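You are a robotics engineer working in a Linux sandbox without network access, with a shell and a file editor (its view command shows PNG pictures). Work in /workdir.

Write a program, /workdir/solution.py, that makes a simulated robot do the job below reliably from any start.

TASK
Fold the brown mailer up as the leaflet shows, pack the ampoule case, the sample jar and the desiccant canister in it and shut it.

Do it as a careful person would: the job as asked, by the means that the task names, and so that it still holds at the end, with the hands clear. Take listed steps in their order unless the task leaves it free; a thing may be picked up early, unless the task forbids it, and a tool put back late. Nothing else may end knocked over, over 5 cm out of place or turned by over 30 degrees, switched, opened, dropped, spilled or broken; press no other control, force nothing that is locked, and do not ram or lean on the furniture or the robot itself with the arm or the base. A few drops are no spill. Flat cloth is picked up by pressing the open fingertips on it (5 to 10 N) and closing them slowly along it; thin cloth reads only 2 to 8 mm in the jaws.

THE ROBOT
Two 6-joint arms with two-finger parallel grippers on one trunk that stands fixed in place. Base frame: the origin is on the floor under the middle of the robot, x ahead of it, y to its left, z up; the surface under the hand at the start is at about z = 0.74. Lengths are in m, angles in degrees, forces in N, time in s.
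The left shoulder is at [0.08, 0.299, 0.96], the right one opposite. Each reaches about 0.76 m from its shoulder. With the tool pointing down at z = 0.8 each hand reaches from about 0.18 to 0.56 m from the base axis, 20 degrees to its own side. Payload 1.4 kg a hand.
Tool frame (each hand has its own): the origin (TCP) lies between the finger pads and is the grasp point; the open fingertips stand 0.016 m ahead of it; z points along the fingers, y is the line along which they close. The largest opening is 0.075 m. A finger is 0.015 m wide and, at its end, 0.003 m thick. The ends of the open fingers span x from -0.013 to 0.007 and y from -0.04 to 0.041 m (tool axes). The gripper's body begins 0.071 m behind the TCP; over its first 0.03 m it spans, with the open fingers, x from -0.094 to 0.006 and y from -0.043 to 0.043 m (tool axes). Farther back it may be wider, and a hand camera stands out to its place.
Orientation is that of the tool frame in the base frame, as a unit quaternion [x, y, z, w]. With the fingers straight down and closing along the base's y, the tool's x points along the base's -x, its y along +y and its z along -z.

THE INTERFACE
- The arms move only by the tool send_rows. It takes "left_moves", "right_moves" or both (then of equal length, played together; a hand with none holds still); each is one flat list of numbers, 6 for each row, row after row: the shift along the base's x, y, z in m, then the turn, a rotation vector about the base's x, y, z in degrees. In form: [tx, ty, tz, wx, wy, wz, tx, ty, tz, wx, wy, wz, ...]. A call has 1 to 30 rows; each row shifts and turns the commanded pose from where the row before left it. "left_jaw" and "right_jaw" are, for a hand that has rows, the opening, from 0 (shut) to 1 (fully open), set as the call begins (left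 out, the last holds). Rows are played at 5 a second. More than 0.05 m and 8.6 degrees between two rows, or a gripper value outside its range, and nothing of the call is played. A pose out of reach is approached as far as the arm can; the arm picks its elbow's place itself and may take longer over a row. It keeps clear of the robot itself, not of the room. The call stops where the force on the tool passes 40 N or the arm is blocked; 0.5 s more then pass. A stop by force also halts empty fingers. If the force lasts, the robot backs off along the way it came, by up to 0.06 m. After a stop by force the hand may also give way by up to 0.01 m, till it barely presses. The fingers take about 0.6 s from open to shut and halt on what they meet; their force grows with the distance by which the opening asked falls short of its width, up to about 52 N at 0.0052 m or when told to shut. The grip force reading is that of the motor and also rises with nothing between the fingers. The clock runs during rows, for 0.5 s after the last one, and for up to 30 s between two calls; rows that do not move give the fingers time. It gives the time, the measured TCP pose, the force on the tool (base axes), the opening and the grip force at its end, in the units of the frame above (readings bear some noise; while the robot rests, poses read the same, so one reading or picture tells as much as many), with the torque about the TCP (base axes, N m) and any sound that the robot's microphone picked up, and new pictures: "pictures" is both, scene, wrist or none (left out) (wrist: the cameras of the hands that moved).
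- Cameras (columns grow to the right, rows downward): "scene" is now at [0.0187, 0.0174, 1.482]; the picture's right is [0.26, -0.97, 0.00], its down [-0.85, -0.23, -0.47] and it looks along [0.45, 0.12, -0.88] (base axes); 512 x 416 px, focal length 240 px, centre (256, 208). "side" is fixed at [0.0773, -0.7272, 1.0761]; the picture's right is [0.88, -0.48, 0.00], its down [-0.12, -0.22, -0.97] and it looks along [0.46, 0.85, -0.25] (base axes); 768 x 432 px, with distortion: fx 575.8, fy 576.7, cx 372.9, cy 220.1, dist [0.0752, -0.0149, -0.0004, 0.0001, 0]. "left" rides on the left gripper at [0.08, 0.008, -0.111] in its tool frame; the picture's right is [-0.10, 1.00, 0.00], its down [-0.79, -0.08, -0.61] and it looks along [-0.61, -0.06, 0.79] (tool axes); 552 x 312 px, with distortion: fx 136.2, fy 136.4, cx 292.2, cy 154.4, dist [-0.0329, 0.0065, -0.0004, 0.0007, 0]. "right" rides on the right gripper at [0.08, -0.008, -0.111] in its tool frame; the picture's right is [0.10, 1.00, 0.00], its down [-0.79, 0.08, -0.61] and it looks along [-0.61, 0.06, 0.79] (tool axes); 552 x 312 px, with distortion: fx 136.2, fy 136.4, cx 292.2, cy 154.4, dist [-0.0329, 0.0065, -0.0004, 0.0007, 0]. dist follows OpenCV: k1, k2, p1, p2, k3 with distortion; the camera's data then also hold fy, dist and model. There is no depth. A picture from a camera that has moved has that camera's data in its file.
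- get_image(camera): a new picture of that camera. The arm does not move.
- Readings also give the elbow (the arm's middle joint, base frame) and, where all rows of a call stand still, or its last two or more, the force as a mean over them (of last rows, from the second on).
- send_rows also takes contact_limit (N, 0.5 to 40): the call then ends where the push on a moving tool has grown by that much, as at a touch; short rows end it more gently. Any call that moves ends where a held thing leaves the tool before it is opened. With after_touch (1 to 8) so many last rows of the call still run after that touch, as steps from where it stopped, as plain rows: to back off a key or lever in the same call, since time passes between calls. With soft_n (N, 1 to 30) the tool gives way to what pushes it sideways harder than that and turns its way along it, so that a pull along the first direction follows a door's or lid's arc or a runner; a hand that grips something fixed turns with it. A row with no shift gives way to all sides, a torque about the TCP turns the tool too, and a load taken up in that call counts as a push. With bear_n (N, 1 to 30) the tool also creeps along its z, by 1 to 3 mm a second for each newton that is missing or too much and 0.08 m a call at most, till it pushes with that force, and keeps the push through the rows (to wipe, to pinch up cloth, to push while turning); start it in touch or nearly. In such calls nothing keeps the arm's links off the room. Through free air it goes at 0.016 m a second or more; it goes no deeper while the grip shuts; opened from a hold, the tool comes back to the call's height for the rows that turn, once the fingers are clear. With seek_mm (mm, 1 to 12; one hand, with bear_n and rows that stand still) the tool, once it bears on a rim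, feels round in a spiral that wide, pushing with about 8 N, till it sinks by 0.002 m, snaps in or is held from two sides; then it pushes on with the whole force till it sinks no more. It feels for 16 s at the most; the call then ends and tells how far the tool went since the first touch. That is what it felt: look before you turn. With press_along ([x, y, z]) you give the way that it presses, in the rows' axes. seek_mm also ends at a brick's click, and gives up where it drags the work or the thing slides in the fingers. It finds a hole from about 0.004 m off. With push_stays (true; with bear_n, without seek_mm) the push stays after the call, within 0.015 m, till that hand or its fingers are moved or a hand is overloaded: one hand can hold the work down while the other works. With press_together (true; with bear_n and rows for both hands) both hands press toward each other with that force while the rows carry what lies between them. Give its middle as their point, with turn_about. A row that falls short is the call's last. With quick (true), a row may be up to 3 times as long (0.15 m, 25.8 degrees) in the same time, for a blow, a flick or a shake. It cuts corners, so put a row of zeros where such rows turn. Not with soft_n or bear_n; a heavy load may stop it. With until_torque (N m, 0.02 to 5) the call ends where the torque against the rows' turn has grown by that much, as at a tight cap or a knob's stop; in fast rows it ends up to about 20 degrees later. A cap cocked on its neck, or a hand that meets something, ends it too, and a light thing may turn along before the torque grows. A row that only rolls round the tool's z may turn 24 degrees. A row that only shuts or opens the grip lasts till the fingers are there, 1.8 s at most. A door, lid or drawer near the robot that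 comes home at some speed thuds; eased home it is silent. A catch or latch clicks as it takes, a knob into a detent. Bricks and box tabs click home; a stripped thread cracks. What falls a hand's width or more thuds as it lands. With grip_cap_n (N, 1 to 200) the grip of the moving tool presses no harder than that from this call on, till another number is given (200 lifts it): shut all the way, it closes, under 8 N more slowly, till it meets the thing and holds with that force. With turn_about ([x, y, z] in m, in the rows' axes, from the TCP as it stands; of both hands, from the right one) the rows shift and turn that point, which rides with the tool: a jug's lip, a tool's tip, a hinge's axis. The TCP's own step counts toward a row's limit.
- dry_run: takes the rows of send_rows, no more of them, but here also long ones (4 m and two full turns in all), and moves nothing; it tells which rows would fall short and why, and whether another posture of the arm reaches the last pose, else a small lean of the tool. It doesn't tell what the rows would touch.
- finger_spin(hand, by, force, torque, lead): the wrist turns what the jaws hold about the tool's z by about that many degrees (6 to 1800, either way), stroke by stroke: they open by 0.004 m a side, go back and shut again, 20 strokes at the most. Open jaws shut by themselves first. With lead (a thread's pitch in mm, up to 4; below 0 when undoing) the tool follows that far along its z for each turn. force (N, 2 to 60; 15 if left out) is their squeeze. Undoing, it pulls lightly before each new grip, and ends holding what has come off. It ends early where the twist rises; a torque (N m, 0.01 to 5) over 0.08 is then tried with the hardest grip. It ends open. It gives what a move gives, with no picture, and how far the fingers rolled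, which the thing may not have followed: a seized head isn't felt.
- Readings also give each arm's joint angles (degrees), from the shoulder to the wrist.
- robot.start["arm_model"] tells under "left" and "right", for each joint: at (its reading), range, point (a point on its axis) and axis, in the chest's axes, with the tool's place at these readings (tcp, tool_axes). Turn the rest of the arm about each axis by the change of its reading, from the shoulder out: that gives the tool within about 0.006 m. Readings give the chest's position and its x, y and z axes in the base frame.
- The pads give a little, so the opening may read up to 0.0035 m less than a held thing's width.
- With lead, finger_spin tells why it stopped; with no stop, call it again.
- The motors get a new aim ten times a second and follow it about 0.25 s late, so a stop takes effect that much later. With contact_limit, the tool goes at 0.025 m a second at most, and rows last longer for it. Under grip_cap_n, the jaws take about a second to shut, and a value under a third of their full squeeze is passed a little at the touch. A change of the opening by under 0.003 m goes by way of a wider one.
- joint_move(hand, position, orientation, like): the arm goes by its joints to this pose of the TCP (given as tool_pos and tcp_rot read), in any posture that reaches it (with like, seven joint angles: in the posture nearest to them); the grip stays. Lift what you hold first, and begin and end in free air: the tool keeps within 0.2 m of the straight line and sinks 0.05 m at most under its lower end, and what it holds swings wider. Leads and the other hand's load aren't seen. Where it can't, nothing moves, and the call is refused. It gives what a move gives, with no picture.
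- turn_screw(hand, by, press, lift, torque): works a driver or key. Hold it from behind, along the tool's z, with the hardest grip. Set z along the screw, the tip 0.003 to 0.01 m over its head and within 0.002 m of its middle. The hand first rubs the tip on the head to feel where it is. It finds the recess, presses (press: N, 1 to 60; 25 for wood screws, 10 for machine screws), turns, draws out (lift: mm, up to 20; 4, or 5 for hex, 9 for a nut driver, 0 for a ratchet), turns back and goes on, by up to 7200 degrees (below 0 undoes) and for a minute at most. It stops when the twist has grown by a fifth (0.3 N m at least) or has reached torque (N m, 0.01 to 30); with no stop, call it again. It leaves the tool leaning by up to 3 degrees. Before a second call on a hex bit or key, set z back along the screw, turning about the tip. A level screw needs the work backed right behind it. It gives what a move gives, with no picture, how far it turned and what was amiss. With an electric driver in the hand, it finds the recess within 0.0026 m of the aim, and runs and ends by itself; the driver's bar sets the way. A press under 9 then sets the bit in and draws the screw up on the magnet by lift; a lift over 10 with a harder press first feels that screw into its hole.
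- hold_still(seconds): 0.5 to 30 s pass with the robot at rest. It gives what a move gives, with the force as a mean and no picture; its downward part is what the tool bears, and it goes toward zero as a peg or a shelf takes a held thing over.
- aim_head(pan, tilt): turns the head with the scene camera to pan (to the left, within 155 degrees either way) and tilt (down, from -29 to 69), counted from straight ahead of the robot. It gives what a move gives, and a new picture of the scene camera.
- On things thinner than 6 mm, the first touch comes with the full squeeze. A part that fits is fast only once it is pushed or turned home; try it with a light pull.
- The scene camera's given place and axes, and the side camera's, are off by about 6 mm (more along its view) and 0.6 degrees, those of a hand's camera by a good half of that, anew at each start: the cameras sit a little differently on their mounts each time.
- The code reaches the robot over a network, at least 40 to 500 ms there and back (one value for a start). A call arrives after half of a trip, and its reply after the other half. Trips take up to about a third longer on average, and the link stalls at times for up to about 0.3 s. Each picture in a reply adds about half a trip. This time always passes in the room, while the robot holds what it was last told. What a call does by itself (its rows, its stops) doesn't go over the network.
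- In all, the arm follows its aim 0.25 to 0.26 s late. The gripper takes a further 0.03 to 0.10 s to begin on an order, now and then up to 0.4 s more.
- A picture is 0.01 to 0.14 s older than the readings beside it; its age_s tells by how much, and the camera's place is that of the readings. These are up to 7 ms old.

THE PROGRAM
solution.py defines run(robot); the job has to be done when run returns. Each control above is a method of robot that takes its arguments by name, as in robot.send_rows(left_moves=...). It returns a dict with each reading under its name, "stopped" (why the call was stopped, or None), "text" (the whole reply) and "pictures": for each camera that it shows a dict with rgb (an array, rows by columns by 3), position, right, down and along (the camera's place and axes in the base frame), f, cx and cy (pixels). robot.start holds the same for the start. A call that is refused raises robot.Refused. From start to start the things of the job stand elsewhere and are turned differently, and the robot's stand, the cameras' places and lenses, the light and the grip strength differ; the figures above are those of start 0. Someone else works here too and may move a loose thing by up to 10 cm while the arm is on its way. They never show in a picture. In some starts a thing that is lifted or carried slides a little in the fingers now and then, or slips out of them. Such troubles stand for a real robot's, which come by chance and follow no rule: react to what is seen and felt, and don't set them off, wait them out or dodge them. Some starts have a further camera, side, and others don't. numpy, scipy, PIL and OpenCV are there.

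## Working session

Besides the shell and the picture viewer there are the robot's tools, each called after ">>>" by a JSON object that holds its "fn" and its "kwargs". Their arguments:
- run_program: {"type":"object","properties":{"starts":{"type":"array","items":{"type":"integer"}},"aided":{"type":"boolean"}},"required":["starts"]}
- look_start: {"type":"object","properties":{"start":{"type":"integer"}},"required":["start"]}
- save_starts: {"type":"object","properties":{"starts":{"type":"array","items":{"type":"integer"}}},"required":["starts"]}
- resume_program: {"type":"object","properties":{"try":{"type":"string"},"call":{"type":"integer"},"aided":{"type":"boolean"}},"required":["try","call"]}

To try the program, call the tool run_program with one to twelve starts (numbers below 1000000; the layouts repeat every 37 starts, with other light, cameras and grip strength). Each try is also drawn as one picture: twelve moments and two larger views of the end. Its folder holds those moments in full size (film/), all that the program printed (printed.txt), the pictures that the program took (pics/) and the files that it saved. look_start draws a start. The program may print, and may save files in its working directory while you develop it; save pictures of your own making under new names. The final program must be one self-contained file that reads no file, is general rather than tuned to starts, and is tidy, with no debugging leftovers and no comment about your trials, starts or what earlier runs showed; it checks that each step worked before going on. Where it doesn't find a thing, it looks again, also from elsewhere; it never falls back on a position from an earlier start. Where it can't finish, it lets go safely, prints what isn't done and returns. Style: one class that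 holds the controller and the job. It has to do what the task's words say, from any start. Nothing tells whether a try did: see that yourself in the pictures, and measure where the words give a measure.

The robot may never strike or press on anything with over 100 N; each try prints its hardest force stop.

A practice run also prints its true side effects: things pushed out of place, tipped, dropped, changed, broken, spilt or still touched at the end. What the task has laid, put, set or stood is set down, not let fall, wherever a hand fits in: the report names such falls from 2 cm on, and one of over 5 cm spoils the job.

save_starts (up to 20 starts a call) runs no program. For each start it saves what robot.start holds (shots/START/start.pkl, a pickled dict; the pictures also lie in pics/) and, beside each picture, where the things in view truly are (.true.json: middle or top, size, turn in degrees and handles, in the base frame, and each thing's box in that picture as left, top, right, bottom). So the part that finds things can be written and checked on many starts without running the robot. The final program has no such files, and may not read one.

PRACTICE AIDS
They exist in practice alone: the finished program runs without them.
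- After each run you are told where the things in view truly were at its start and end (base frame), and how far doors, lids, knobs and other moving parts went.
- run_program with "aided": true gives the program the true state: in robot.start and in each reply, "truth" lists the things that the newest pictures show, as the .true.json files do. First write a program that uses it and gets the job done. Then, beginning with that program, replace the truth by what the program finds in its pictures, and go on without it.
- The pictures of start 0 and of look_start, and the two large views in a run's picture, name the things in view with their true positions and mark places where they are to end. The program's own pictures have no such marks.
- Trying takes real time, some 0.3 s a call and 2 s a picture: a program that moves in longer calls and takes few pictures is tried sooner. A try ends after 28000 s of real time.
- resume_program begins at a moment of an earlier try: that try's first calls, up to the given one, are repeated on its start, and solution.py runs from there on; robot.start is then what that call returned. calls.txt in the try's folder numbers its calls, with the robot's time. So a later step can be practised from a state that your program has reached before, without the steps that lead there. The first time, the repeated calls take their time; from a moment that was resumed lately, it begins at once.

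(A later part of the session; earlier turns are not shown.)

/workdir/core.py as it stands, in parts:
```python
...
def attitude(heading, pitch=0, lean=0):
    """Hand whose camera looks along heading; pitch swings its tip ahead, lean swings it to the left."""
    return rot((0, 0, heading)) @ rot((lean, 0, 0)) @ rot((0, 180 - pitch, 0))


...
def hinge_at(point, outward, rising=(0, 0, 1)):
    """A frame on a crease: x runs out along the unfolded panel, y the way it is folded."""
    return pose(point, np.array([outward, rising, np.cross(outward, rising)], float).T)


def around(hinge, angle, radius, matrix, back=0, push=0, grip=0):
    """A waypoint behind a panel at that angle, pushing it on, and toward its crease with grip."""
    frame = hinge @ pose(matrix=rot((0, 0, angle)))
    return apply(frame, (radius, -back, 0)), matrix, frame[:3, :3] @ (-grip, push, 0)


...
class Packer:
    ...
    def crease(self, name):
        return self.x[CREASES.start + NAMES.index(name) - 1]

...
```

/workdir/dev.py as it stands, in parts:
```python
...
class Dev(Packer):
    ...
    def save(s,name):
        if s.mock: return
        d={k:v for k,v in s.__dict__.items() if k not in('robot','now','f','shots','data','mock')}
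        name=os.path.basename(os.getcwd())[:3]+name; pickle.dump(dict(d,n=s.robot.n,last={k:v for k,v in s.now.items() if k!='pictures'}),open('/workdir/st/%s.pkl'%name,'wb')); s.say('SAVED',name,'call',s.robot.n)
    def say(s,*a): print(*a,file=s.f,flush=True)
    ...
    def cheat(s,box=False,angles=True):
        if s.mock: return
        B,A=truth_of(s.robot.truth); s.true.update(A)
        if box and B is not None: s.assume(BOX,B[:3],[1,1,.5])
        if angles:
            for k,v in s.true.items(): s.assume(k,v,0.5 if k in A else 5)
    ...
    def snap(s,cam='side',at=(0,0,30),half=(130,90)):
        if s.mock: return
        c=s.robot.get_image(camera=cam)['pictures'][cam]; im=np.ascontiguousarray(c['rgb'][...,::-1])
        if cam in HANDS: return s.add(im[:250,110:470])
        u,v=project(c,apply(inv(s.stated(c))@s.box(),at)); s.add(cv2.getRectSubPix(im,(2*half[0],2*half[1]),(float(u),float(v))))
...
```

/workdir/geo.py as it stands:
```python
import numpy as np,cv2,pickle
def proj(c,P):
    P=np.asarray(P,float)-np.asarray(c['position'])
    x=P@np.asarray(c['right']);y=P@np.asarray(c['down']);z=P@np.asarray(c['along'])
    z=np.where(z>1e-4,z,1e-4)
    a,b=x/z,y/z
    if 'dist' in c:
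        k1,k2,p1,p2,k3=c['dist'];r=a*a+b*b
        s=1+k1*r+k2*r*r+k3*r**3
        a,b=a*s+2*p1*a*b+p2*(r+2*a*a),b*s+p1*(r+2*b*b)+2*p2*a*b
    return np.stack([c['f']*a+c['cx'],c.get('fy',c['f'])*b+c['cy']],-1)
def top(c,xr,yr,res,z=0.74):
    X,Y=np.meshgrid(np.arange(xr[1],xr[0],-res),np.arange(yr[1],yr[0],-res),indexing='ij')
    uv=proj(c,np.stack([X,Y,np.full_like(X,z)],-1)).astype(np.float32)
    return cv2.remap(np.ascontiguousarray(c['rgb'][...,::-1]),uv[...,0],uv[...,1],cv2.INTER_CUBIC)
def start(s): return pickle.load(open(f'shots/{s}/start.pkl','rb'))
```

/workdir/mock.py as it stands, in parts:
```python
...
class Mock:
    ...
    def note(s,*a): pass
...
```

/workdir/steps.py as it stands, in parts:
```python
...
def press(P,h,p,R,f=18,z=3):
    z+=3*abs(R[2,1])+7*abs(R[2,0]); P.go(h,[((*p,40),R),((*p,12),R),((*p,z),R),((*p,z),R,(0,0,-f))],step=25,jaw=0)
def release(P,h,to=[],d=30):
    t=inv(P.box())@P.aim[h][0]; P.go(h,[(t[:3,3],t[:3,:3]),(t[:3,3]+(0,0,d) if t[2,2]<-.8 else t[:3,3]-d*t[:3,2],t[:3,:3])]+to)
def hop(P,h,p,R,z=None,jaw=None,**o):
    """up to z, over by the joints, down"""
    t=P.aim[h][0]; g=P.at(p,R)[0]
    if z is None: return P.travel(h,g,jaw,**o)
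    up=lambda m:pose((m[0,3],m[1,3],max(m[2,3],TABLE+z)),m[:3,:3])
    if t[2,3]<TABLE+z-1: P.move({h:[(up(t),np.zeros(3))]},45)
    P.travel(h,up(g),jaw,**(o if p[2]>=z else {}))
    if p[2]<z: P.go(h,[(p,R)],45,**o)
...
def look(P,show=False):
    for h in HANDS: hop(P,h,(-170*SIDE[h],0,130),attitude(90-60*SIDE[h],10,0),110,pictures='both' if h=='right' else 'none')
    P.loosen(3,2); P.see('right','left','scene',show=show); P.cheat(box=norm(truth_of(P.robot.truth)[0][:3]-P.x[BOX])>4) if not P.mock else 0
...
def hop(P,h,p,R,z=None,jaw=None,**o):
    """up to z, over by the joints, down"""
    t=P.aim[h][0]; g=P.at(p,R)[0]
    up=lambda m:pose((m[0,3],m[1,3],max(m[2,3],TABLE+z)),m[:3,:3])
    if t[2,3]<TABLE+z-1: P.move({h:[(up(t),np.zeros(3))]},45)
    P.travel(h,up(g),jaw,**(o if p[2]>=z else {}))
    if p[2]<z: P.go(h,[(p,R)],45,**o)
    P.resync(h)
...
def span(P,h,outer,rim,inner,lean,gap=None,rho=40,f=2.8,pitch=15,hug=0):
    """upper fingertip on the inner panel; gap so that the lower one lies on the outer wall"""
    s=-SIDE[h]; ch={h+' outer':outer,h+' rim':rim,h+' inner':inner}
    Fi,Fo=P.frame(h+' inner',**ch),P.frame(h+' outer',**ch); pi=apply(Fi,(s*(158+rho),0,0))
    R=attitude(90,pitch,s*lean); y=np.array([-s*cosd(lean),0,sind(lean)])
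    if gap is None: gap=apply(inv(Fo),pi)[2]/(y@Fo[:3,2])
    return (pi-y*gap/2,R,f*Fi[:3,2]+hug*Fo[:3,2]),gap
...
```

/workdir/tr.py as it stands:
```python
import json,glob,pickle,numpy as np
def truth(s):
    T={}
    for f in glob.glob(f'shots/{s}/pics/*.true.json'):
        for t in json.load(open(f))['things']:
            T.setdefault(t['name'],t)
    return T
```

>>> {"fn": "resume_program", "kwargs": {"try": "049_start36", "call": 122, "aided": true}}

```text
start 36: the program ran to its end; ended at 407 s after 82 calls; force stops 0; side effects: sample box is still touched; sample box right inner is still touched; sample box left inner is still touched; picture: runs/051_start36/film.png
truly, at the start (base frame, m): brown mailer middle [0.416, 0.098, 0.741], turned -179.0 degrees; ampoule case middle [0.468, -0.249, 0.749], turned -117.0 degrees; brown mailer inside top [0.416, 0.094, 0.743], turned -179.0 degrees; sample jar middle [0.409, 0.336, 0.752], turned 157.0 degrees; desiccant canister middle [0.53, 0.244, 0.748], turned 15.0 degrees; brown mailer right lid wing middle [0.314, -0.068, 0.741], turned to 0.0 degrees (shut 90.0, open 0.0); brown mailer lid middle [0.417, -0.067, 0.741], turned to -0.0 degrees (shut 90.0, open 0.0); brown mailer tuck flap middle [0.418, -0.144, 0.741], turned to -0.0 degrees (shut 90.0, open 0.0); brown mailer right back ear middle [0.303, 0.015, 0.741], turned to 0.0 degrees (shut 90.0, open 0.0); brown mailer back wall middle [0.416, 0.015, 0.741], turned to -0.0 degrees (shut 90.0, open 0.0); brown mailer right front ear middle [0.301, 0.178, 0.741], turned to -0.0 degrees (shut 90.0, open 0.0); brown mailer right outer wall middle [0.293, 0.097, 0.741], turned to -0.0 degrees (shut 90.0, open 0.0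); brown mailer right wall top middle [0.261, 0.096, 0.741], turned to -0.0 degrees (shut 90.0, open 0.0); brown mailer right inner wall middle [0.229, 0.096, 0.741], turned to -0.0 degrees (shut 90.0, open 0.0); brown mailer left lid wing middle [0.52, -0.066, 0.741], turned to 0.0 degrees (shut 90.0, open 0.0); brown mailer front wall middle [0.415, 0.18, 0.741], turned to 0.0 degrees (shut 90.0, open 0.0)
truly, at the end (base frame, m): brown mailer middle [0.411, 0.083, 0.741], turned -97.0 degrees; ampoule case middle [0.468, -0.244, 0.749], turned -116.0 degrees; brown mailer inside top [0.415, 0.083, 0.743], turned -97.0 degrees; sample jar middle [0.406, 0.342, 0.752], turned 157.0 degrees; desiccant canister middle [0.42, 0.312, 0.748], turned -122.0 degrees; brown mailer right inner wall middle [0.402, 0.009, 0.774], turned to 58.7 degrees (shut 90.0, open 0.0); brown mailer right outer wall middle [0.4, -0.01, 0.771], turned to 88.7 degrees (shut 90.0, open 0.0); brown mailer right wall top middle [0.4, -0.007, 0.799], turned to 94.3 degrees (shut 90.0, open 0.0); brown mailer right front ear middle [0.37, -0.003, 0.769], turned to 89.4 degrees (shut 90.0, open 0.0); brown mailer left front ear middle [0.392, 0.176, 0.769], turned to 89.2 degrees (shut 90.0, open 0.0); brown mailer left back ear middle [0.453, 0.169, 0.77], turned to 89.2 degrees (shut 90.0, open 0.0); brown mailer front wall middle [0.357, 0.09, 0.77], turned to 89.9 degrees (shut 90.0, open 0.0); brown mailer left outer wall middle [0.425, 0.199, 0.76], turned to 38.1 degrees (shut 90.0, open 0.0); brown mailer left inner wall middle [0.425, 0.195, 0.799], turned to 41.4 degrees (shut 90.0, open 0.0); brown mailer back wall middle [0.465, 0.076, 0.771], turned to 88.6 degrees (shut 90.0,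 open 0.0); brown mailer left wall top middle [0.428, 0.22, 0.781], turned to 68.3 degrees (shut 90.0, open 0.0)
truly, parts that move: brown mailer right lid wing turns from 90 (shut) to 0 (open) degrees: 0 at the start, 0 to 0 on the way, -0 at the end; brown mailer lid turns from 90 (shut) to 0 (open) degrees: -0 at the start, -46.2 to -0 on the way, -46.1 at the end; brown mailer tuck flap turns from 90 (shut) to 0 (open) degrees: -0 at the start, -1.1 to -0 on the way, -1.1 at the end; brown mailer right back ear turns from 90 (shut) to 0 (open) degrees: 0 at the start, 0 to 98.9 on the way, 89.4 at the end; brown mailer back wall turns from 90 (shut) to 0 (open) degrees: -0 at the start, -0 to 91.1 on the way, 88.6 at the end; brown mailer right front ear turns from 90 (shut) to 0 (open) degrees: -0 at the start, -0 to 90.4 on the way, 89.4 at the end; brown mailer right outer wall turns from 90 (shut) to 0 (open) degrees: -0 at the start, -0 to 90.5 on the way, 88.7 at the end; brown mailer right wall top turns from 90 (shut) to 0 (open) degrees: -0 at the start, -0 to 99.3 on the way, 94.3 at the end
```

```bash
cd /workdir && cut -c1-200 v/last.txt | head -70
```

```text
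128 grasp R 92,30,36 e 2,-2,0 F 0,1,-1 g2.3 back=76 front=79 Lfe=89 Rbe=91 Rfe=88 M=404,73,-90/0 
129 tilt R 114,22,20 e 1,-1,1 F -2,1,-4 g2.3 back=91 Rbe=88 Rfe=87 Rout=55 M=412,38,-93/55 
130 down R 92,22,29 e 2,-2,0 F 0,1,-1 g2.3 back=90 Rbe=85 Rout=26 M=415,77,-96/0 
132 off R 93,21,77 e 3,-3,-3 F 0,0,1 g24.2 M=415,77,-95/0 
138 grasp L -90,-36,32 e 0,-3,-2 F 0,-1,1 g2.2 front=80 Lfe=90 M=415,78,-95/0 
139 tilt L -115,-28,19 e -2,-2,-1 F 1,0,-2 g2.2 front=92 Lfe=89 Lout=54 Lrim=1 M=421,117,-96/54 
140 down L -92,-30,30 e -2,-2,0 F 0,0,-1 g2.2 front=90 Lfe=88 Lout=26 M=413,79,-97/0 
142 off L -91,-26,81 e -1,2,2 F 0,0,0 g24.0 back=89 
  see right 306 175 413,79,-97
  see left 352 199 414,79,-97
  see scene 326 268 414,79,-97
SAVED 051c1 call 146
resync right -2,-6,-1
153 up L -95,2,105 e 2,2,-1 F 1,0,0 Lfe=89 Linn=5 Lout=85 Lrim=6 
157 50 L -73,2,69 e 2,2,3 F 1,1,-4 g55.4 Lfe=90 Linn=14 Lout=90 Lrim=45 Rout=25 
158 wiggle L -95,0,41 e 4,0,2 F 0,0,-4 g55.1 Lfe=89 Linn=10 Lout=74 Lrim=91 
160 in L -72,0,61 e 1,0,-2 F 2,0,-2 g54.9 Lfe=90 Linn=4 Lout=90 Lrim=66 
161 flat L -69,0,44 e 2,0,-2 F 2,0,-3 g54.9 Linn=7 Lrim=89 
163 roll30 L -71,1,34 e 2,1,4 F 2,1,-5 g48.2 Linn=15 Lrim=100 
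164 roll50 L -75,2,27 e 2,2,3 F 1,1,-4 g36.5 Linn=38 
165 roll65 L -80,2,24 e 2,2,3 F 0,1,-3 g26.4 Linn=54 Lrim=99 
167 roll78 L -82,2,25 e 4,2,6 F -1,1,-4 g20.3 Lbe=89 Lfe=89 Linn=63 Lout=89 Lrim=97 
168 roll88 L -82,1,26 e 7,1,6 F -2,1,-4 g19.7 Linn=65 Lrim=96 
169 squeeze L -82,1,26 e 7,1,7 F -2,2,-4 g20.5 Linn=66 
171 let L -82,1,25 e 7,1,5 F -1,2,-4 g30.5 Linn=60 
  see right 346 220 415,78,-97
  see left 302 135 415,78,-97
  see scene 335 290 415,78,-97
185 up R 97,1,109 e 0,1,3 F -2,0,1 Linn=41 Lout=39 Lrim=68 Rinn=5 Rout=83 Rrim=6 M=411,83,-97/0 
189 50 R 71,-1,70 e -3,-1,5 F -1,0,-3 g55.2 Rbe=91 Rfe=90 Rinn=13 Rout=90 Rrim=45 
190 wiggle R 91,1,54 e -8,1,15 F -1,1,-6 g55.3 Lout=38 Rinn=9 Rrim=49 
192 in R 72,-1,63 e -1,-1,0 F -2,0,0 g55.0 Rinn=10 Rrim=58 
193 flat R 67,0,49 e -3,0,3 F -2,0,-3 g55.2 Rrim=80 
195 roll30 R 70,0,36 e -3,0,6 F -2,0,-4 g48.0 Rinn=13 Rrim=99 
196 roll50 R 74,1,30 e -3,1,6 F -1,0,-3 g35.3 Rinn=36 
197 roll65 R 78,1,25 e -3,1,4 F 0,0,-2 g27.3 Rinn=52 
199 roll78 R 81,1,26 e -5,1,6 F 0,1,-3 g20.0 Rbe=89 Rfe=89 Rinn=63 Rout=89 Rrim=97 
200 roll88 R 80,0,27 e -9,0,7 F 1,1,-2 g19.5 Rinn=64 Rrim=96 
201 squeeze R 80,1,27 e -9,1,8 F 1,1,-2 g19.7 Rinn=66 
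203 let R 80,1,27 e -9,1,7 F 0,0,0 g30.0 Rinn=59 Rrim=94 out of reach right hand out of reach, approached as far as the arm can: row 1 (row 1: the arm can't take that pose from this posture; short by 
SETBACK out of reach
```

View /workdir/v/last.png

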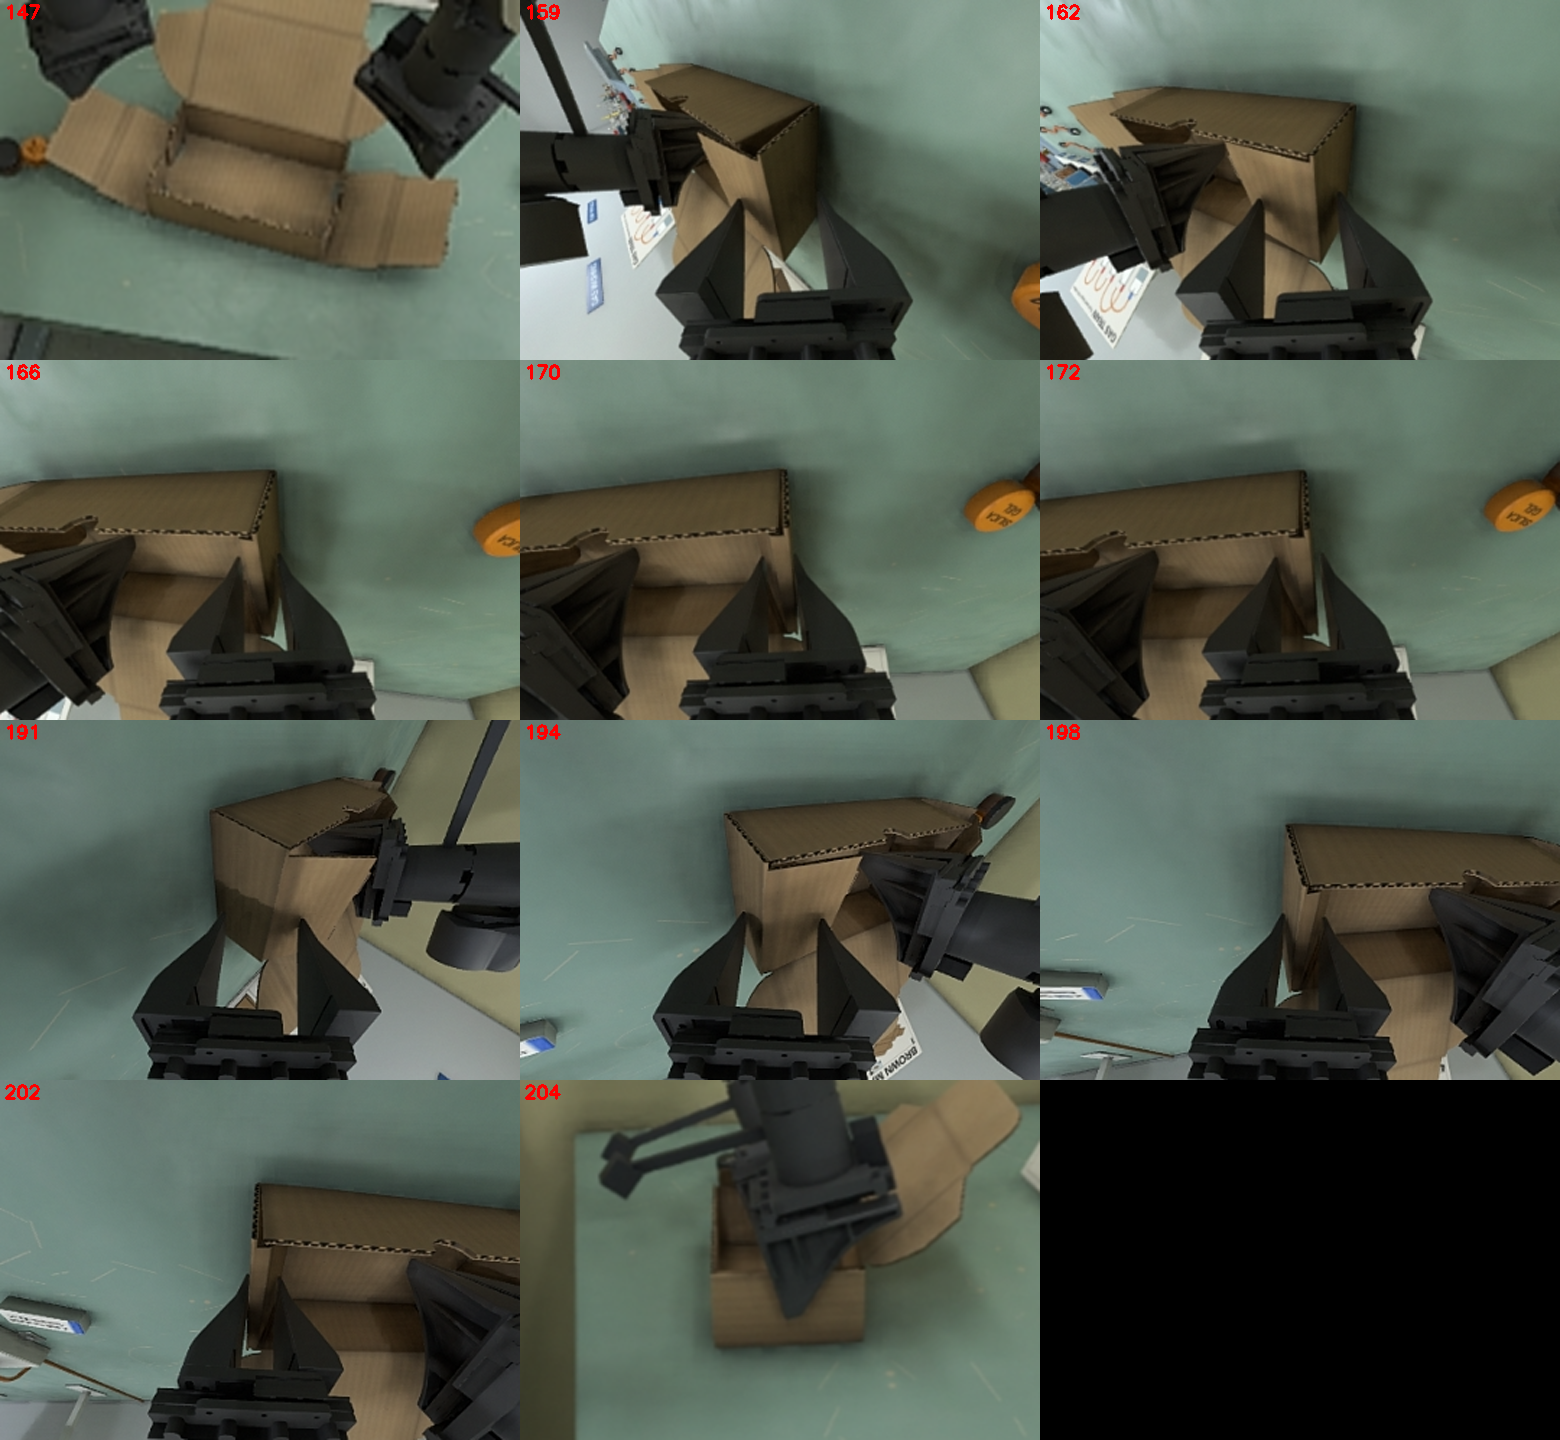

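```bash
cd /workdir && cat >> steps.py <<'EOF'
def roll3(P,h,o):
    s=-SIDE[h]; a0=P.crease(h+' outer'); H=hinge_at((93.3*s,0,1.5),(s,0,0)); L=attitude(90,15,35*s)
    p=around(H,a0-12,114,L,4); hop(P,h,p[0]+(22*s,0,25),L,85,jaw=0)
    P.go(h,[(p[0]+(22*s,0,0),L),p]+[around(H,a,r,L,4,1.3) for a,r in((a0,110),(45,107),(65,106),(80,106),(90,106))],step=25,tag='up',braced=o)
    for gap in(28,56): P.go(h,[span(P,h,90,10,5,38,gap+3,f=2,rho=42)[0]],jaw=gap,step=15,braced=o)
    S=lambda *a,**k:span(P,h,*a,rho=44,**k)[0]
    P.go(h,[S(90,a,12,42,57) for a in(20,35,50)]+[S(90,66,12,34,56,hug=1),S(90,82,12,24,56,hug=2)],step=15,tag='flat',braced=o)
    for inner,lean in((28,15),(48,8)):
        w,g=span(P,h,90,96,inner,lean,hug=2,f=3,rho=47); P.go(h,[w],jaw=g,step=10,tag='roll%d'%inner,braced=o)
    R=attitude(90,12); w=lambda g,z,f=(0,0,0):((s*(94.8-g/2),0,z),R,f)
    P.go(h,[w(36,12,(-2*s,0,-2)),w(36,6,(-2*s,0,-2))],jaw=36,step=8,tag='deep',braced=o); P.snap(h)
    P.go(h,[w(24,7,(-2*s,0,0))],jaw=22,step=8,tag='g22',braced=o,rest=2)
    P.go(h,[w(10,7)],jaw=9,step=8,tag='g9',rest=4); P.say(P.now['text'][-300:] if not P.mock else ''); P.snap(h)
    P.go(h,[w(10,7)],jaw=0,rest=4,tag='squeeze')
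    P.go(h,[w(10,12)],jaw=30,rest=3,tag='let'); P.snap(h)
EOF
cat > exp.py <<'EOF'
from steps import *
STATE='/workdir/st/051c1.pkl'
def main(P):
    P.card=True; P.peek='wrist'
    for h in ('left','right'):
        s=-SIDE[h]; o=OTHER[h]; P.keys=(h+' rim',h+' inner',h+' outer')
        R=attitude(90,22,-15*s); hop(P,o,(-42*s,0,70),R,100,jaw=0,pictures='both'); P.cheat(box=True); press(P,o,(-42*s,0),R,17)
        w=roll3(P,h,o); release(P,h,d=70); release(P,o,d=80); look(P); P.note('done')
    P.save('d1')
EOF
python mock.py 36 2>&1 | tail -50; python - <<'EOF'
import pickle
L=pickle.load(open('/workdir/runs/051_start36/log.pkl','rb'))
for n,k,r in L[-3:]:
    print(n,{a:b for a,b in k.items()}); print(r['text'][:1500])
EOF
```

```text
[('r', array([42.,  0.,  6.]))] r:floor=2
up l:Linn=-2
flat l:Lfe=-0 l:Lbe=2
roll28 l:Lfe=1 l:Lbe=2
roll48 l:Lfe=0 l:Lbe=2
deep l:Lfe=2 l:Lbe=4 l:floor=3 l:Lout=1
g22 l:floor=4 l:Lfe=1 l:Lbe=3 l:Lout=2
g9 l:floor=4 l:Lfe=2 l:Lbe=3 l:Lout=2
squeeze l:floor=4 l:Lfe=-3 l:Lbe=-2 l:Lout=4
let l:Lout=2
[('l', array([-90.,   0.,  82.]))] l:Lout=2
[('r', array([42.,  0., 86.]))] r:floor=2
[('l', array([-42.,   0.,   6.]))] l:floor=2
up r:Rinn=-3
flat r:Rfe=-1 r:Rbe=-1
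roll28 r:Rfe=-1 r:Rbe=-1
roll48 r:Rfe=-1 r:Rbe=-2
deep r:Rfe=0 r:Rbe=-2 r:floor=3 r:Rout=1
g22 r:floor=4 r:Rfe=-1 r:Rbe=-3 r:Rout=3
g9 r:floor=4 r:Rfe=-0 r:Rbe=-2 r:Rout=2
squeeze r:floor=4 r:Rfe=-5 r:Rbe=-6
let r:Rout=2
[('r', array([90., -0., 82.]))] r:Rout=2
[('l', array([-42.,   0.,  86.]))] l:floor=2
time 82
get_image {'camera': 'right'}
taken
send_rows {'pictures': 'wrist', 'right_moves': [0.0, 0.0, 0.0, 2.956091692931132e-16, 2.163669177098688e-15, -2.0476843146133082e-16, 0.0, 0.0, 0.0, 2.956091692931132e-16, 2.163669177098688e-15, -2.0476843146133082e-16, 0.0, 0.0, 0.0, 2.956091692931132e-16, 2.163669177098688e-15, -2.0476843146133082e-16, 0.0, 0.0, 0.0, 2.956091692931132e-16, 2.163669177098688e-15, -2.0476843146133082e-16], 'right_jaw': 0.4, 'grip_cap_n': 200}
time: 407.1
left_tool_pos: [0.4082, 0.1308, 0.7529]
left_tcp_rot: [0.047, 0.98, -0.123, 0.147]
left_force: [-1.1, 1.1, 22.6]
left_mean force: [-0.66, 0.7, 22.32]
left_wrist_torque: [-0.01, 0.05, -0.01]
left_finger_gap: 0.0
left_finger_force: 39.4
left_joint angles: [20.6, 35.1, 0.0, 116.5, 7.7, 81.8, 16.6]
left_elbow: [0.2192, 0.2401, 1.1754]
right_tool_pos: [0.3973, 0.0107, 0.7873]
right_tcp_rot: [0.083, 0.986, 0.041, 0.139]
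right_force: [0.0, -0.5, 0.3]
right_mean force: [-0.67, -0.85, 0.5]
right_wrist_torque: [-0.05, 0.02, 0.0]
right_finger_gap: 0.03
right_finger_force: 0.7
right_joint angles: [41.4, 43.9, 0.0, 88.3, 33.3, 98.2, 50.1]
right_elbow: [0.2119, -0.168, 1.1493]
right hand out of reach, approached as far as the arm can: row 1 (row 1: the arm can't take that pose from this posture; short by 0.0 m and 3.0 degrees)
right joints allow a turn about the tool's z of: [60.0, -170.0]
chest position: [-0.0003, 0.0001, 0.96]
chest axes: [[1.0, 0.0, 0.0004], [0.0, 1.0, 0.0001], [-0.0004, -0.0001, 1.0]]
head pan, tilt: [9.6, 59.8]
stops so far: 1
get_image {'camera': 'side'}
taken
```

>>> {"fn": "resume_program", "kwargs": {"try": "051_start36", "call": 146, "aided": true}}

```text
start 36: the program ran to its end; ended at 420 s after 60 calls; force stops 0; side effects: none; picture: runs/052_start36/film.png
truly, at the start (base frame, m): brown mailer middle [0.416, 0.098, 0.741], turned -179.0 degrees; ampoule case middle [0.468, -0.249, 0.749], turned -117.0 degrees; brown mailer inside top [0.416, 0.094, 0.743], turned -179.0 degrees; sample jar middle [0.409, 0.336, 0.752], turned 157.0 degrees; desiccant canister middle [0.53, 0.244, 0.748], turned 15.0 degrees; brown mailer right lid wing middle [0.314, -0.068, 0.741], turned to 0.0 degrees (shut 90.0, open 0.0); brown mailer lid middle [0.417, -0.067, 0.741], turned to -0.0 degrees (shut 90.0, open 0.0); brown mailer tuck flap middle [0.418, -0.144, 0.741], turned to -0.0 degrees (shut 90.0, open 0.0); brown mailer right back ear middle [0.303, 0.015, 0.741], turned to 0.0 degrees (shut 90.0, open 0.0); brown mailer back wall middle [0.416, 0.015, 0.741], turned to -0.0 degrees (shut 90.0, open 0.0); brown mailer right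 front ear middle [0.301, 0.178, 0.741], turned to -0.0 degrees (shut 90.0, open 0.0); brown mailer right outer wall middle [0.293, 0.097, 0.741], turned to -0.0 degrees (shut 90.0, open 0.0); brown mailer right wall top middle [0.261, 0.096, 0.741], turned to -0.0 degrees (shut 90.0, open 0.0); brown mailer right inner wall middle [0.229, 0.096, 0.741], turned to -0.0 degrees (shut 90.0, open 0.0); brown mailer left lid wing middle [0.52, -0.066, 0.741], turned to 0.0 degrees (shut 90.0, open 0.0); brown mailer front wall middle [0.415, 0.18, 0.741], turned to 0.0 degrees (shut 90.0, open 0.0)
truly, at the end (base frame, m): brown mailer middle [0.411, 0.078, 0.741], turned -98.0 degrees; ampoule case middle [0.468, -0.244, 0.749], turned -116.0 degrees; brown mailer inside top [0.415, 0.078, 0.743], turned -98.0 degrees; sample jar middle [0.406, 0.341, 0.752], turned 157.0 degrees; desiccant canister middle [0.419, 0.311, 0.748], turned -123.0 degrees; brown mailer right wall top middle [0.398, -0.011, 0.8], turned to 78.6 degrees (shut 90.0, open 0.0); brown mailer left wall top middle [0.424, 0.168, 0.8], turned to 83.0 degrees (shut 90.0, open 0.0); brown mailer right lid wing middle [0.49, -0.038, 0.835], turned to -0.0 degrees (shut 90.0, open 0.0); brown mailer left lid wing middle [0.52, 0.167, 0.835], turned to -0.0 degrees (shut 90.0, open 0.0); brown mailer right outer wall middle [0.398, -0.014, 0.771], turned to 89.6 degrees (shut 90.0, open 0.0); brown mailer right inner wall middle [0.399, -0.007, 0.772], turned to 100.5 degrees (shut 90.0, open 0.0); brown mailer left outer wall middle [0.425, 0.171, 0.771], turned to 89.5 degrees (shut 90.0, open 0.0); brown mailer right front ear middle [0.368, -0.006, 0.769], turned to 89.5 degrees (shut 90.0, open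 0.0); brown mailer right back ear middle [0.429, -0.015, 0.77], turned to 89.7 degrees (shut 90.0, open 0.0); brown mailer left inner wall middle [0.424, 0.164, 0.772], turned to 96.3 degrees (shut 90.0, open 0.0); brown mailer left front ear middle [0.395, 0.172, 0.769], turned to 89.5 degrees (shut 90.0, open 0.0)
truly, parts that move: brown mailer right lid wing turns from 90 (shut) to 0 (open) degrees: 0 at the start, 0 to 0 on the way, -0 at the end; brown mailer lid turns from 90 (shut) to 0 (open) degrees: -0 at the start, -46.2 to -0 on the way, -45.7 at the end; brown mailer tuck flap turns from 90 (shut) to 0 (open) degrees: -0 at the start, -1.1 to -0 on the way, -1.1 at the end; brown mailer right back ear turns from 90 (shut) to 0 (open) degrees: 0 at the start, 0 to 98.9 on the way, 89.7 at the end; brown mailer back wall turns from 90 (shut) to 0 (open) degrees: -0 at the start, -0 to 91.1 on the way, 88.3 at the end; brown mailer right front ear turns from 90 (shut) to 0 (open) degrees: -0 at the start, -0 to 91.4 on the way, 89.5 at the end; brown mailer right outer wall turns from 90 (shut) to 0 (open) degrees: -0 at the start, -0 to 90.5 on the way, 89.6 at the end; brown mailer right wall top turns from 90 (shut) to 0 (open) degrees: -0 at the start, -0 to 99.2 on the way, 78.6 at the end
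```

```bash
cd /workdir && cut -c1-200 v/last.txt | grep -v "^right\|^left\|^chest\|^head\|^\[" | head -70; grep -i -h "click\|sound" runs/052_start36/calls.txt | head
```

```text
resync right -2,-6,-1
152 up L -95,2,107 e 2,2,-1 F 0,-1,1 back=90 Lfe=89 Linn=5 Lout=85 Lrim=6 Rout=25 M=410,79,-98/0 
155 flat L -67,1,46 e 1,1,-1 F 1,0,-3 g56.1 Lfe=90 Linn=12 Lout=90 Lrim=85 
156 roll28 L -69,2,29 e 2,2,2 F 0,0,-3 g49.5 Linn=24 Lrim=99 M=411,79,-98/0 
157 roll48 L -74,3,24 e 2,3,5 F -1,0,-4 g38.0 Linn=41 
158 deep L -73,3,7 e 3,3,1 F 1,0,-2 g36.1 Linn=53 
  RESUMED
162 g22 L -81,3,7 e 2,3,0 F 1,-1,1 g22.1 Lbe=89 Lfe=89 Linn=85 Lout=89 Lrim=82 
  RESUMED
165 g9 L -90,-4,5 e 0,-4,-2 F 0,1,0 g9.2 back=89 Lbe=90 Lfe=90 Linn=98 Lout=90 Lrim=83 
: [44.5, 42.6, 0.0, 101.9, 7.8, 97.4, 55.1]
stops so far: 1
167 squeeze L -90,-5,5 e 0,-5,-2 F 0,1,0 g8.5  
168 let L -90,-4,8 e 0,-4,-4 F 0,0,1 g30.5 Linn=96 
resync right -7,-2,-9
  see right 365 234 412,77,-98
  see left 337 117 412,78,-98
  see scene 347 288 412,78,-98
176 done M=411,80,-98/0
182 up R 97,1,108 e 0,1,0 F -1,0,1 Rinn=5 Rout=86 Rrim=5 M=411,79,-98/0 
185 flat R 70,2,47 e 1,2,-1 F -1,-1,-1 g56.2 Rbe=92 Rfe=91 Rinn=11 Rout=90 Rrim=84 
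186 roll28 R 71,2,29 e 0,2,2 F -1,0,-3 g49.2 Rfe=90 Rinn=24 Rrim=99 
187 roll48 R 76,3,22 e 0,3,3 F 0,0,-3 g37.7 Rinn=43 
188 deep R 77,2,9 e 0,2,3 F -2,-1,-2 g36.6 Rinn=52 
  RESUMED
192 g22 R 84,2,11 e 1,2,4 F -2,0,-1 g22.0 Rbe=89 Rfe=89 Rinn=84 Rout=89 Rrim=83 
  RESUMED
195 g9 R 91,2,10 e 1,2,3 F -1,0,-2 g9.5 back=88 Rbe=90 Rfe=90 Rinn=102 Rout=90 Rrim=78 
.1, 47.1, 0.0, 86.6, 35.6, 98.7, 50.4]
stops so far: 1
197 squeeze R 91,2,10 e 1,2,3 F -1,0,-2 g8.2 Rinn=103 
198 let R 89,-1,12 e -1,-1,0 F 0,0,-1 g30.1 Rinn=101 
resync left -5,4,-2
  see right 361 175 413,77,-98
  see left 363 186 413,78,-98
  see scene 387 315 413,78,-98
206 done Rinn=100 Rrim=79 M=411,78,-98/0
SAVED 052d1 call 206
```

View /workdir/v/last.png

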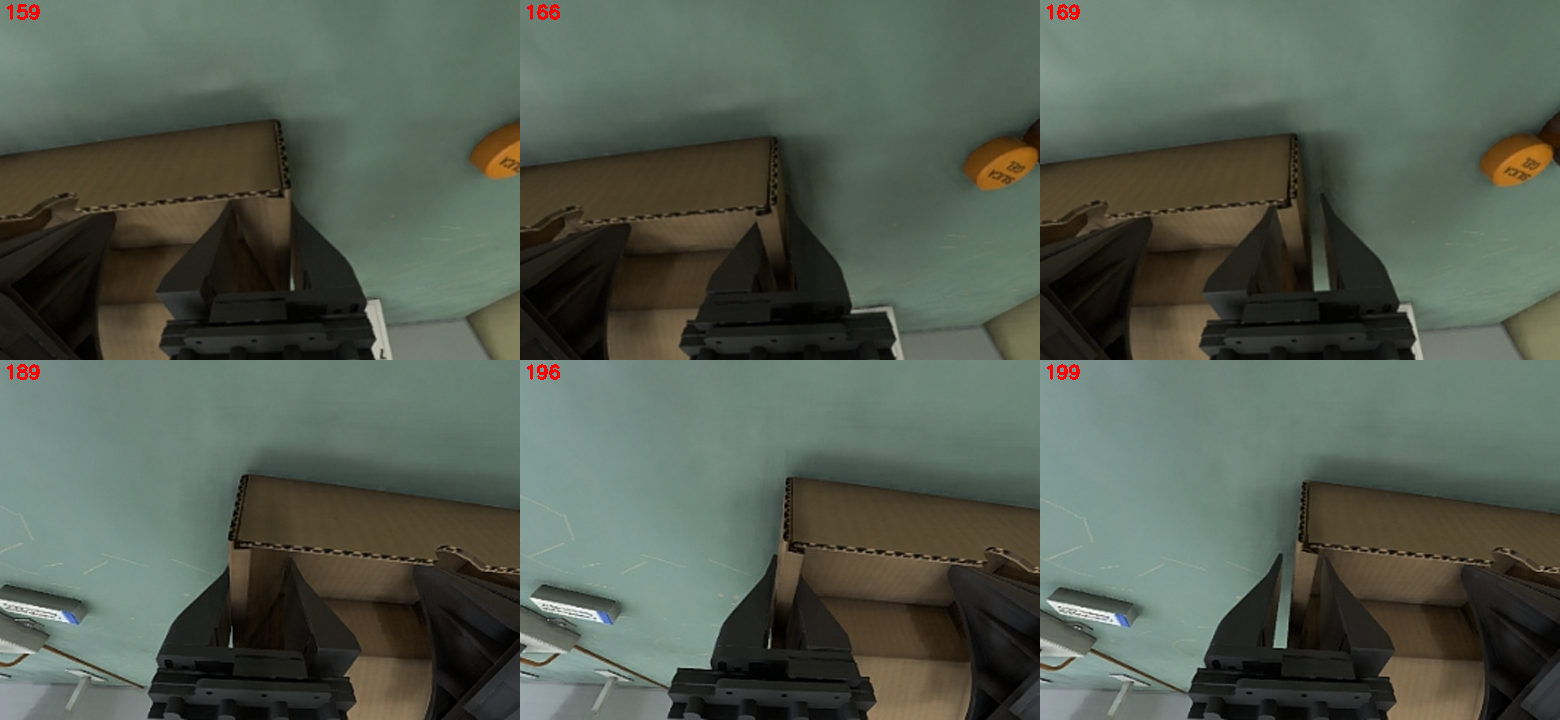

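```bash
cd /workdir && python - <<'EOF'
import pickle
L=pickle.load(open('/workdir/runs/052_start36/log.pkl','rb'))
std=('time','left_','right_','chest','head','left joints','right joints','taken')
for i,(n,k,r) in enumerate(L):
    ex=[l for l in r['text'].split('\n') if not l.startswith(std)]
    if ex and i in range(10,22) or i in range(40,52): print(147+i,n,{a:b for a,b in k.items() if 'moves' not in a},ex,r.get('stopped'),r.get('left_finger_gap'),r.get('right_finger_gap'), [x for x in r if x not in L[0][2]])
EOF
```

```text
157 send_rows {'pictures': 'wrist', 'left_jaw': np.float64(0.4982183473517968)} ['stops so far: 1'] None 0.038 0.0001 ["left joints allow a turn about the tool's z of"]
158 send_rows {'pictures': 'wrist', 'left_jaw': 0.48} ['stops so far: 1'] None 0.0361 0.0001 ["left joints allow a turn about the tool's z of"]
160 send_rows {'pictures': 'wrist', 'left_jaw': 0.29333333333333333} ['stops so far: 1', 'stopped in row 3 (left hand): the held thing left the tool; the commanded pose is now the measured one'] stopped in row 3 (left hand): the held thing left the tool; the commanded pose is now the measured one 0.0195 0.0001 ['left_mean force', 'right_mean force', "left joints allow a turn about the tool's z of", 'stopped in row 3 (left hand)']
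161 send_rows {'pictures': 'none'} ['stops so far: 1'] None 0.0221 0.0001 []
162 send_rows {'pictures': 'wrist', 'left_jaw': 0.29333333333333333} ['stops so far: 1'] None 0.0221 0.0001 ['left_mean force', 'right_mean force', "left joints allow a turn about the tool's z of"]
163 send_rows {'pictures': 'wrist', 'left_jaw': 0.12} ['stops so far: 1', 'stopped in row 4 (left hand): the held thing left the tool; the commanded pose is now the measured one'] stopped in row 4 (left hand): the held thing left the tool; the commanded pose is now the measured one 0.013 0.0001 ['left_mean force', 'right_mean force', "left joints allow a turn about the tool's z of", 'stopped in row 4 (left hand)']
164 send_rows {'pictures': 'none'} ['heard: click, click', 'stops so far: 1'] None 0.0096 0.0001 ['heard']
165 send_rows {'pictures': 'wrist', 'left_jaw': 0.12} ['stops so far: 1'] None 0.0092 0.0001 ['left_mean force', 'right_mean force', "left joints allow a turn about the tool's z of"]
167 send_rows {'pictures': 'wrist', 'left_jaw': 0.0} ['stops so far: 1'] None 0.0085 0.0001 ['left_mean force', 'right_mean force', "left joints allow a turn about the tool's z of"]
168 send_rows {'pictures': 'wrist', 'left_jaw': 0.4} ['stops so far: 1'] None 0.0305 0.0001 ['left_mean force', 'right_mean force', "left joints allow a turn about the tool's z of"]
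187 send_rows {'pictures': 'wrist', 'right_jaw': np.float64(0.4982183473517968)} ['stops so far: 1'] None 0.0004 0.0377 ["left joints allow a turn about the tool's z of"]
188 send_rows {'pictures': 'wrist', 'right_jaw': 0.48} ['stops so far: 1'] None 0.0004 0.0366 ["left joints allow a turn about the tool's z of"]
189 get_image {'camera': 'right'} [] None None None ['taken']
190 send_rows {'pictures': 'wrist', 'right_jaw': 0.29333333333333333} ['stops so far: 1', 'stopped in row 3 (right hand): the held thing left the tool; the commanded pose is now the measured one'] stopped in row 3 (right hand): the held thing left the tool; the commanded pose is now the measured one 0.0004 0.0251 ['left_mean force', 'right_mean force', "left joints allow a turn about the tool's z of", 'stopped in row 3 (right hand)']
191 send_rows {'pictures': 'none'} ['stops so far: 1'] None 0.0004 0.0219 ["left joints allow a turn about the tool's z of"]
192 send_rows {'pictures': 'wrist', 'right_jaw': 0.29333333333333333} ['stops so far: 1'] None 0.0004 0.022 ['left_mean force', 'right_mean force', "left joints allow a turn about the tool's z of"]
193 send_rows {'pictures': 'wrist', 'right_jaw': 0.12} ['stops so far: 1', 'stopped in row 4 (right hand): the held thing left the tool; the commanded pose is now the measured one'] stopped in row 4 (right hand): the held thing left the tool; the commanded pose is now the measured one 0.0004 0.012 ['left_mean force', 'right_mean force', 'stopped in row 4 (right hand)']
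194 send_rows {'pictures': 'none'} ['stops so far: 1'] None 0.0004 0.0119 ["left joints allow a turn about the tool's z of"]
195 send_rows {'pictures': 'wrist', 'right_jaw': 0.12} ['stops so far: 1'] None 0.0004 0.0095 ['left_mean force', 'right_mean force']
196 get_image {'camera': 'right'} [] None None None ['taken']
197 send_rows {'pictures': 'wrist', 'right_jaw': 0.0} ['stops so far: 1'] None 0.0004 0.0082 ['left_mean force', 'right_mean force']
198 send_rows {'pictures': 'wrist', 'right_jaw': 0.4} ['stops so far: 1'] None 0.0004 0.0301 ['left_mean force', 'right_mean force']
```

```bash
cd /workdir && python - <<'EOF'
import pickle,glob
L=pickle.load(open('/workdir/runs/052_start36/log.pkl','rb'))
for i,(n,k,r) in enumerate(L):
    if 'heard' in r: print(147+i,r['heard'])
for f in sorted(glob.glob('/workdir/runs/0[2-5]*/log.pkl')):
    try: L=pickle.load(open(f,'rb'))
    except Exception as e: continue
    h=[(i,x[2]['heard']) for i,x in enumerate(L) if isinstance(x[2],dict) and 'heard' in x[2]]
    if h: print(f,h)
L=pickle.load(open('/workdir/runs/052_start36/log.pkl','rb'))
for t in L[-1][2].get('truth',L[-2][2].get('truth',[])): print({k:v for k,v in t.items() if k not in ('box',)})
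EOF
```

```text
164 click, click
/workdir/runs/052_start36/log.pkl [(17, 'click, click')]
{'name': 'brown mailer', 'centre': [0.411, 0.078, 0.741], 'size': [0.186, 0.108, 0.003], 'yaw': -98.0, 'tilt': 0, 'foot_top_z': [0.74, 0.743]}
{'name': 'ampoule case', 'centre': [0.468, -0.244, 0.749], 'size': [0.07, 0.03, 0.018], 'yaw': -116.0, 'tilt': 0, 'foot_top_z': [0.74, 0.758]}
{'name': 'brown mailer inside', 'top': [0.415, 0.078, 0.743], 'size': [0.142, 0.081], 'yaw': -98.0}
{'name': 'sample jar', 'centre': [0.406, 0.341, 0.752], 'size': [0.037, 0.037, 0.025], 'yaw': 157.0, 'tilt': 0, 'foot_top_z': [0.74, 0.765]}
{'name': 'desiccant canister', 'centre': [0.419, 0.311, 0.748], 'size': [0.03, 0.03, 0.017], 'yaw': -123.0, 'tilt': 0, 'foot_top_z': [0.74, 0.757]}
{'name': 'brown mailer right wall top', 'centre': [0.398, -0.011, 0.8], 'moves': 'turns', 'axis': [-0.99, 0.15, 0.0], 'pivot': [0.398, -0.014, 0.8], 'now': 78.6, 'shut_open': [90.0, 0.0]}
{'name': 'brown mailer left wall top', 'centre': [0.424, 0.168, 0.8], 'moves': 'turns', 'axis': [0.99, -0.15, 0.0], 'pivot': [0.425, 0.171, 0.799], 'now': 83.0, 'shut_open': [90.0, 0.0]}
{'name': 'brown mailer right lid wing', 'centre': [0.49, -0.038, 0.835], 'handles': [[0.495, -0.058, 0.843]], 'moves': 'turns', 'axis': [-0.73, 0.11, -0.68], 'pivot': [0.491, -0.016, 0.834], 'now': -0.0, 'shut_open': [90.0, 0.0]}
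{'name': 'brown mailer left lid wing', 'centre': [0.52, 0.167, 0.835], 'handles': [[0.531, 0.185, 0.843]], 'moves': 'turns', 'axis': [0.73, -0.11, 0.68], 'pivot': [0.515, 0.146, 0.834], 'now': -0.0, 'shut_open': [90.0, 0.0]}
{'name': 'brown mailer right outer wall', 'centre': [0.398, -0.014, 0.771], 'moves': 'turns', 'axis': [-0.99, 0.15, 0.0], 'pivot': [0.398, -0.014, 0.741], 'now': 89.6, 'shut_open': [90.0, 0.0]}
{'name': 'brown mailer right inner wall', 'centre': [0.399, -0.007, 0.772], 'handles': [[0.399, -0.007, 0.752]], 'moves': 'turns', 'axis': [-0.99, 0.15, 0.0], 'pivot': [0.399, -0.008, 0.801], 'now': 100.5, 'shut_open': [90.0, 0.0]}
{'name': 'brown mailer left outer wall', 'centre': [0.425, 0.171, 0.771], 'moves': 'turns', 'axis': [0.99, -0.15, 0.0], 'pivot': [0.425, 0.171, 0.741], 'now': 89.5, 'shut_open': [90.0, 0.0]}
{'name': 'brown mailer right front ear', 'centre': [0.368, -0.006, 0.769], 'handles': [[0.386, -0.009, 0.765]], 'moves': 'turns', 'axis': [0.0, 0.0, 1.0], 'pivot': [0.345, -0.003, 0.771], 'now': 89.5, 'shut_open': [90.0, 0.0]}
{'name': 'brown mailer right back ear', 'centre': [0.429, -0.015, 0.77], 'handles': [[0.411, -0.013, 0.766]], 'moves': 'turns', 'axis': [-0.03, 0.0, -1.0], 'pivot': [0.452, -0.019, 0.771], 'now': 89.7, 'shut_open': [90.0, 0.0]}
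{'name': 'brown mailer left inner wall', 'centre': [0.424, 0.164, 0.772], 'handles': [[0.424, 0.163, 0.751]], 'moves': 'turns', 'axis': [0.99, -0.15, 0.0], 'pivot': [0.424, 0.164, 0.8], 'now': 96.3, 'shut_open': [90.0, 0.0]}
{'name': 'brown mailer left front ear', 'centre': [0.395, 0.172, 0.769], 'handles': [[0.413, 0.169, 0.765]], 'moves': 'turns', 'axis': [0.0, 0.0, -1.0], 'pivot': [0.371, 0.175, 0.771], 'now': 89.5, 'shut_open': [90.0, 0.0]}
```

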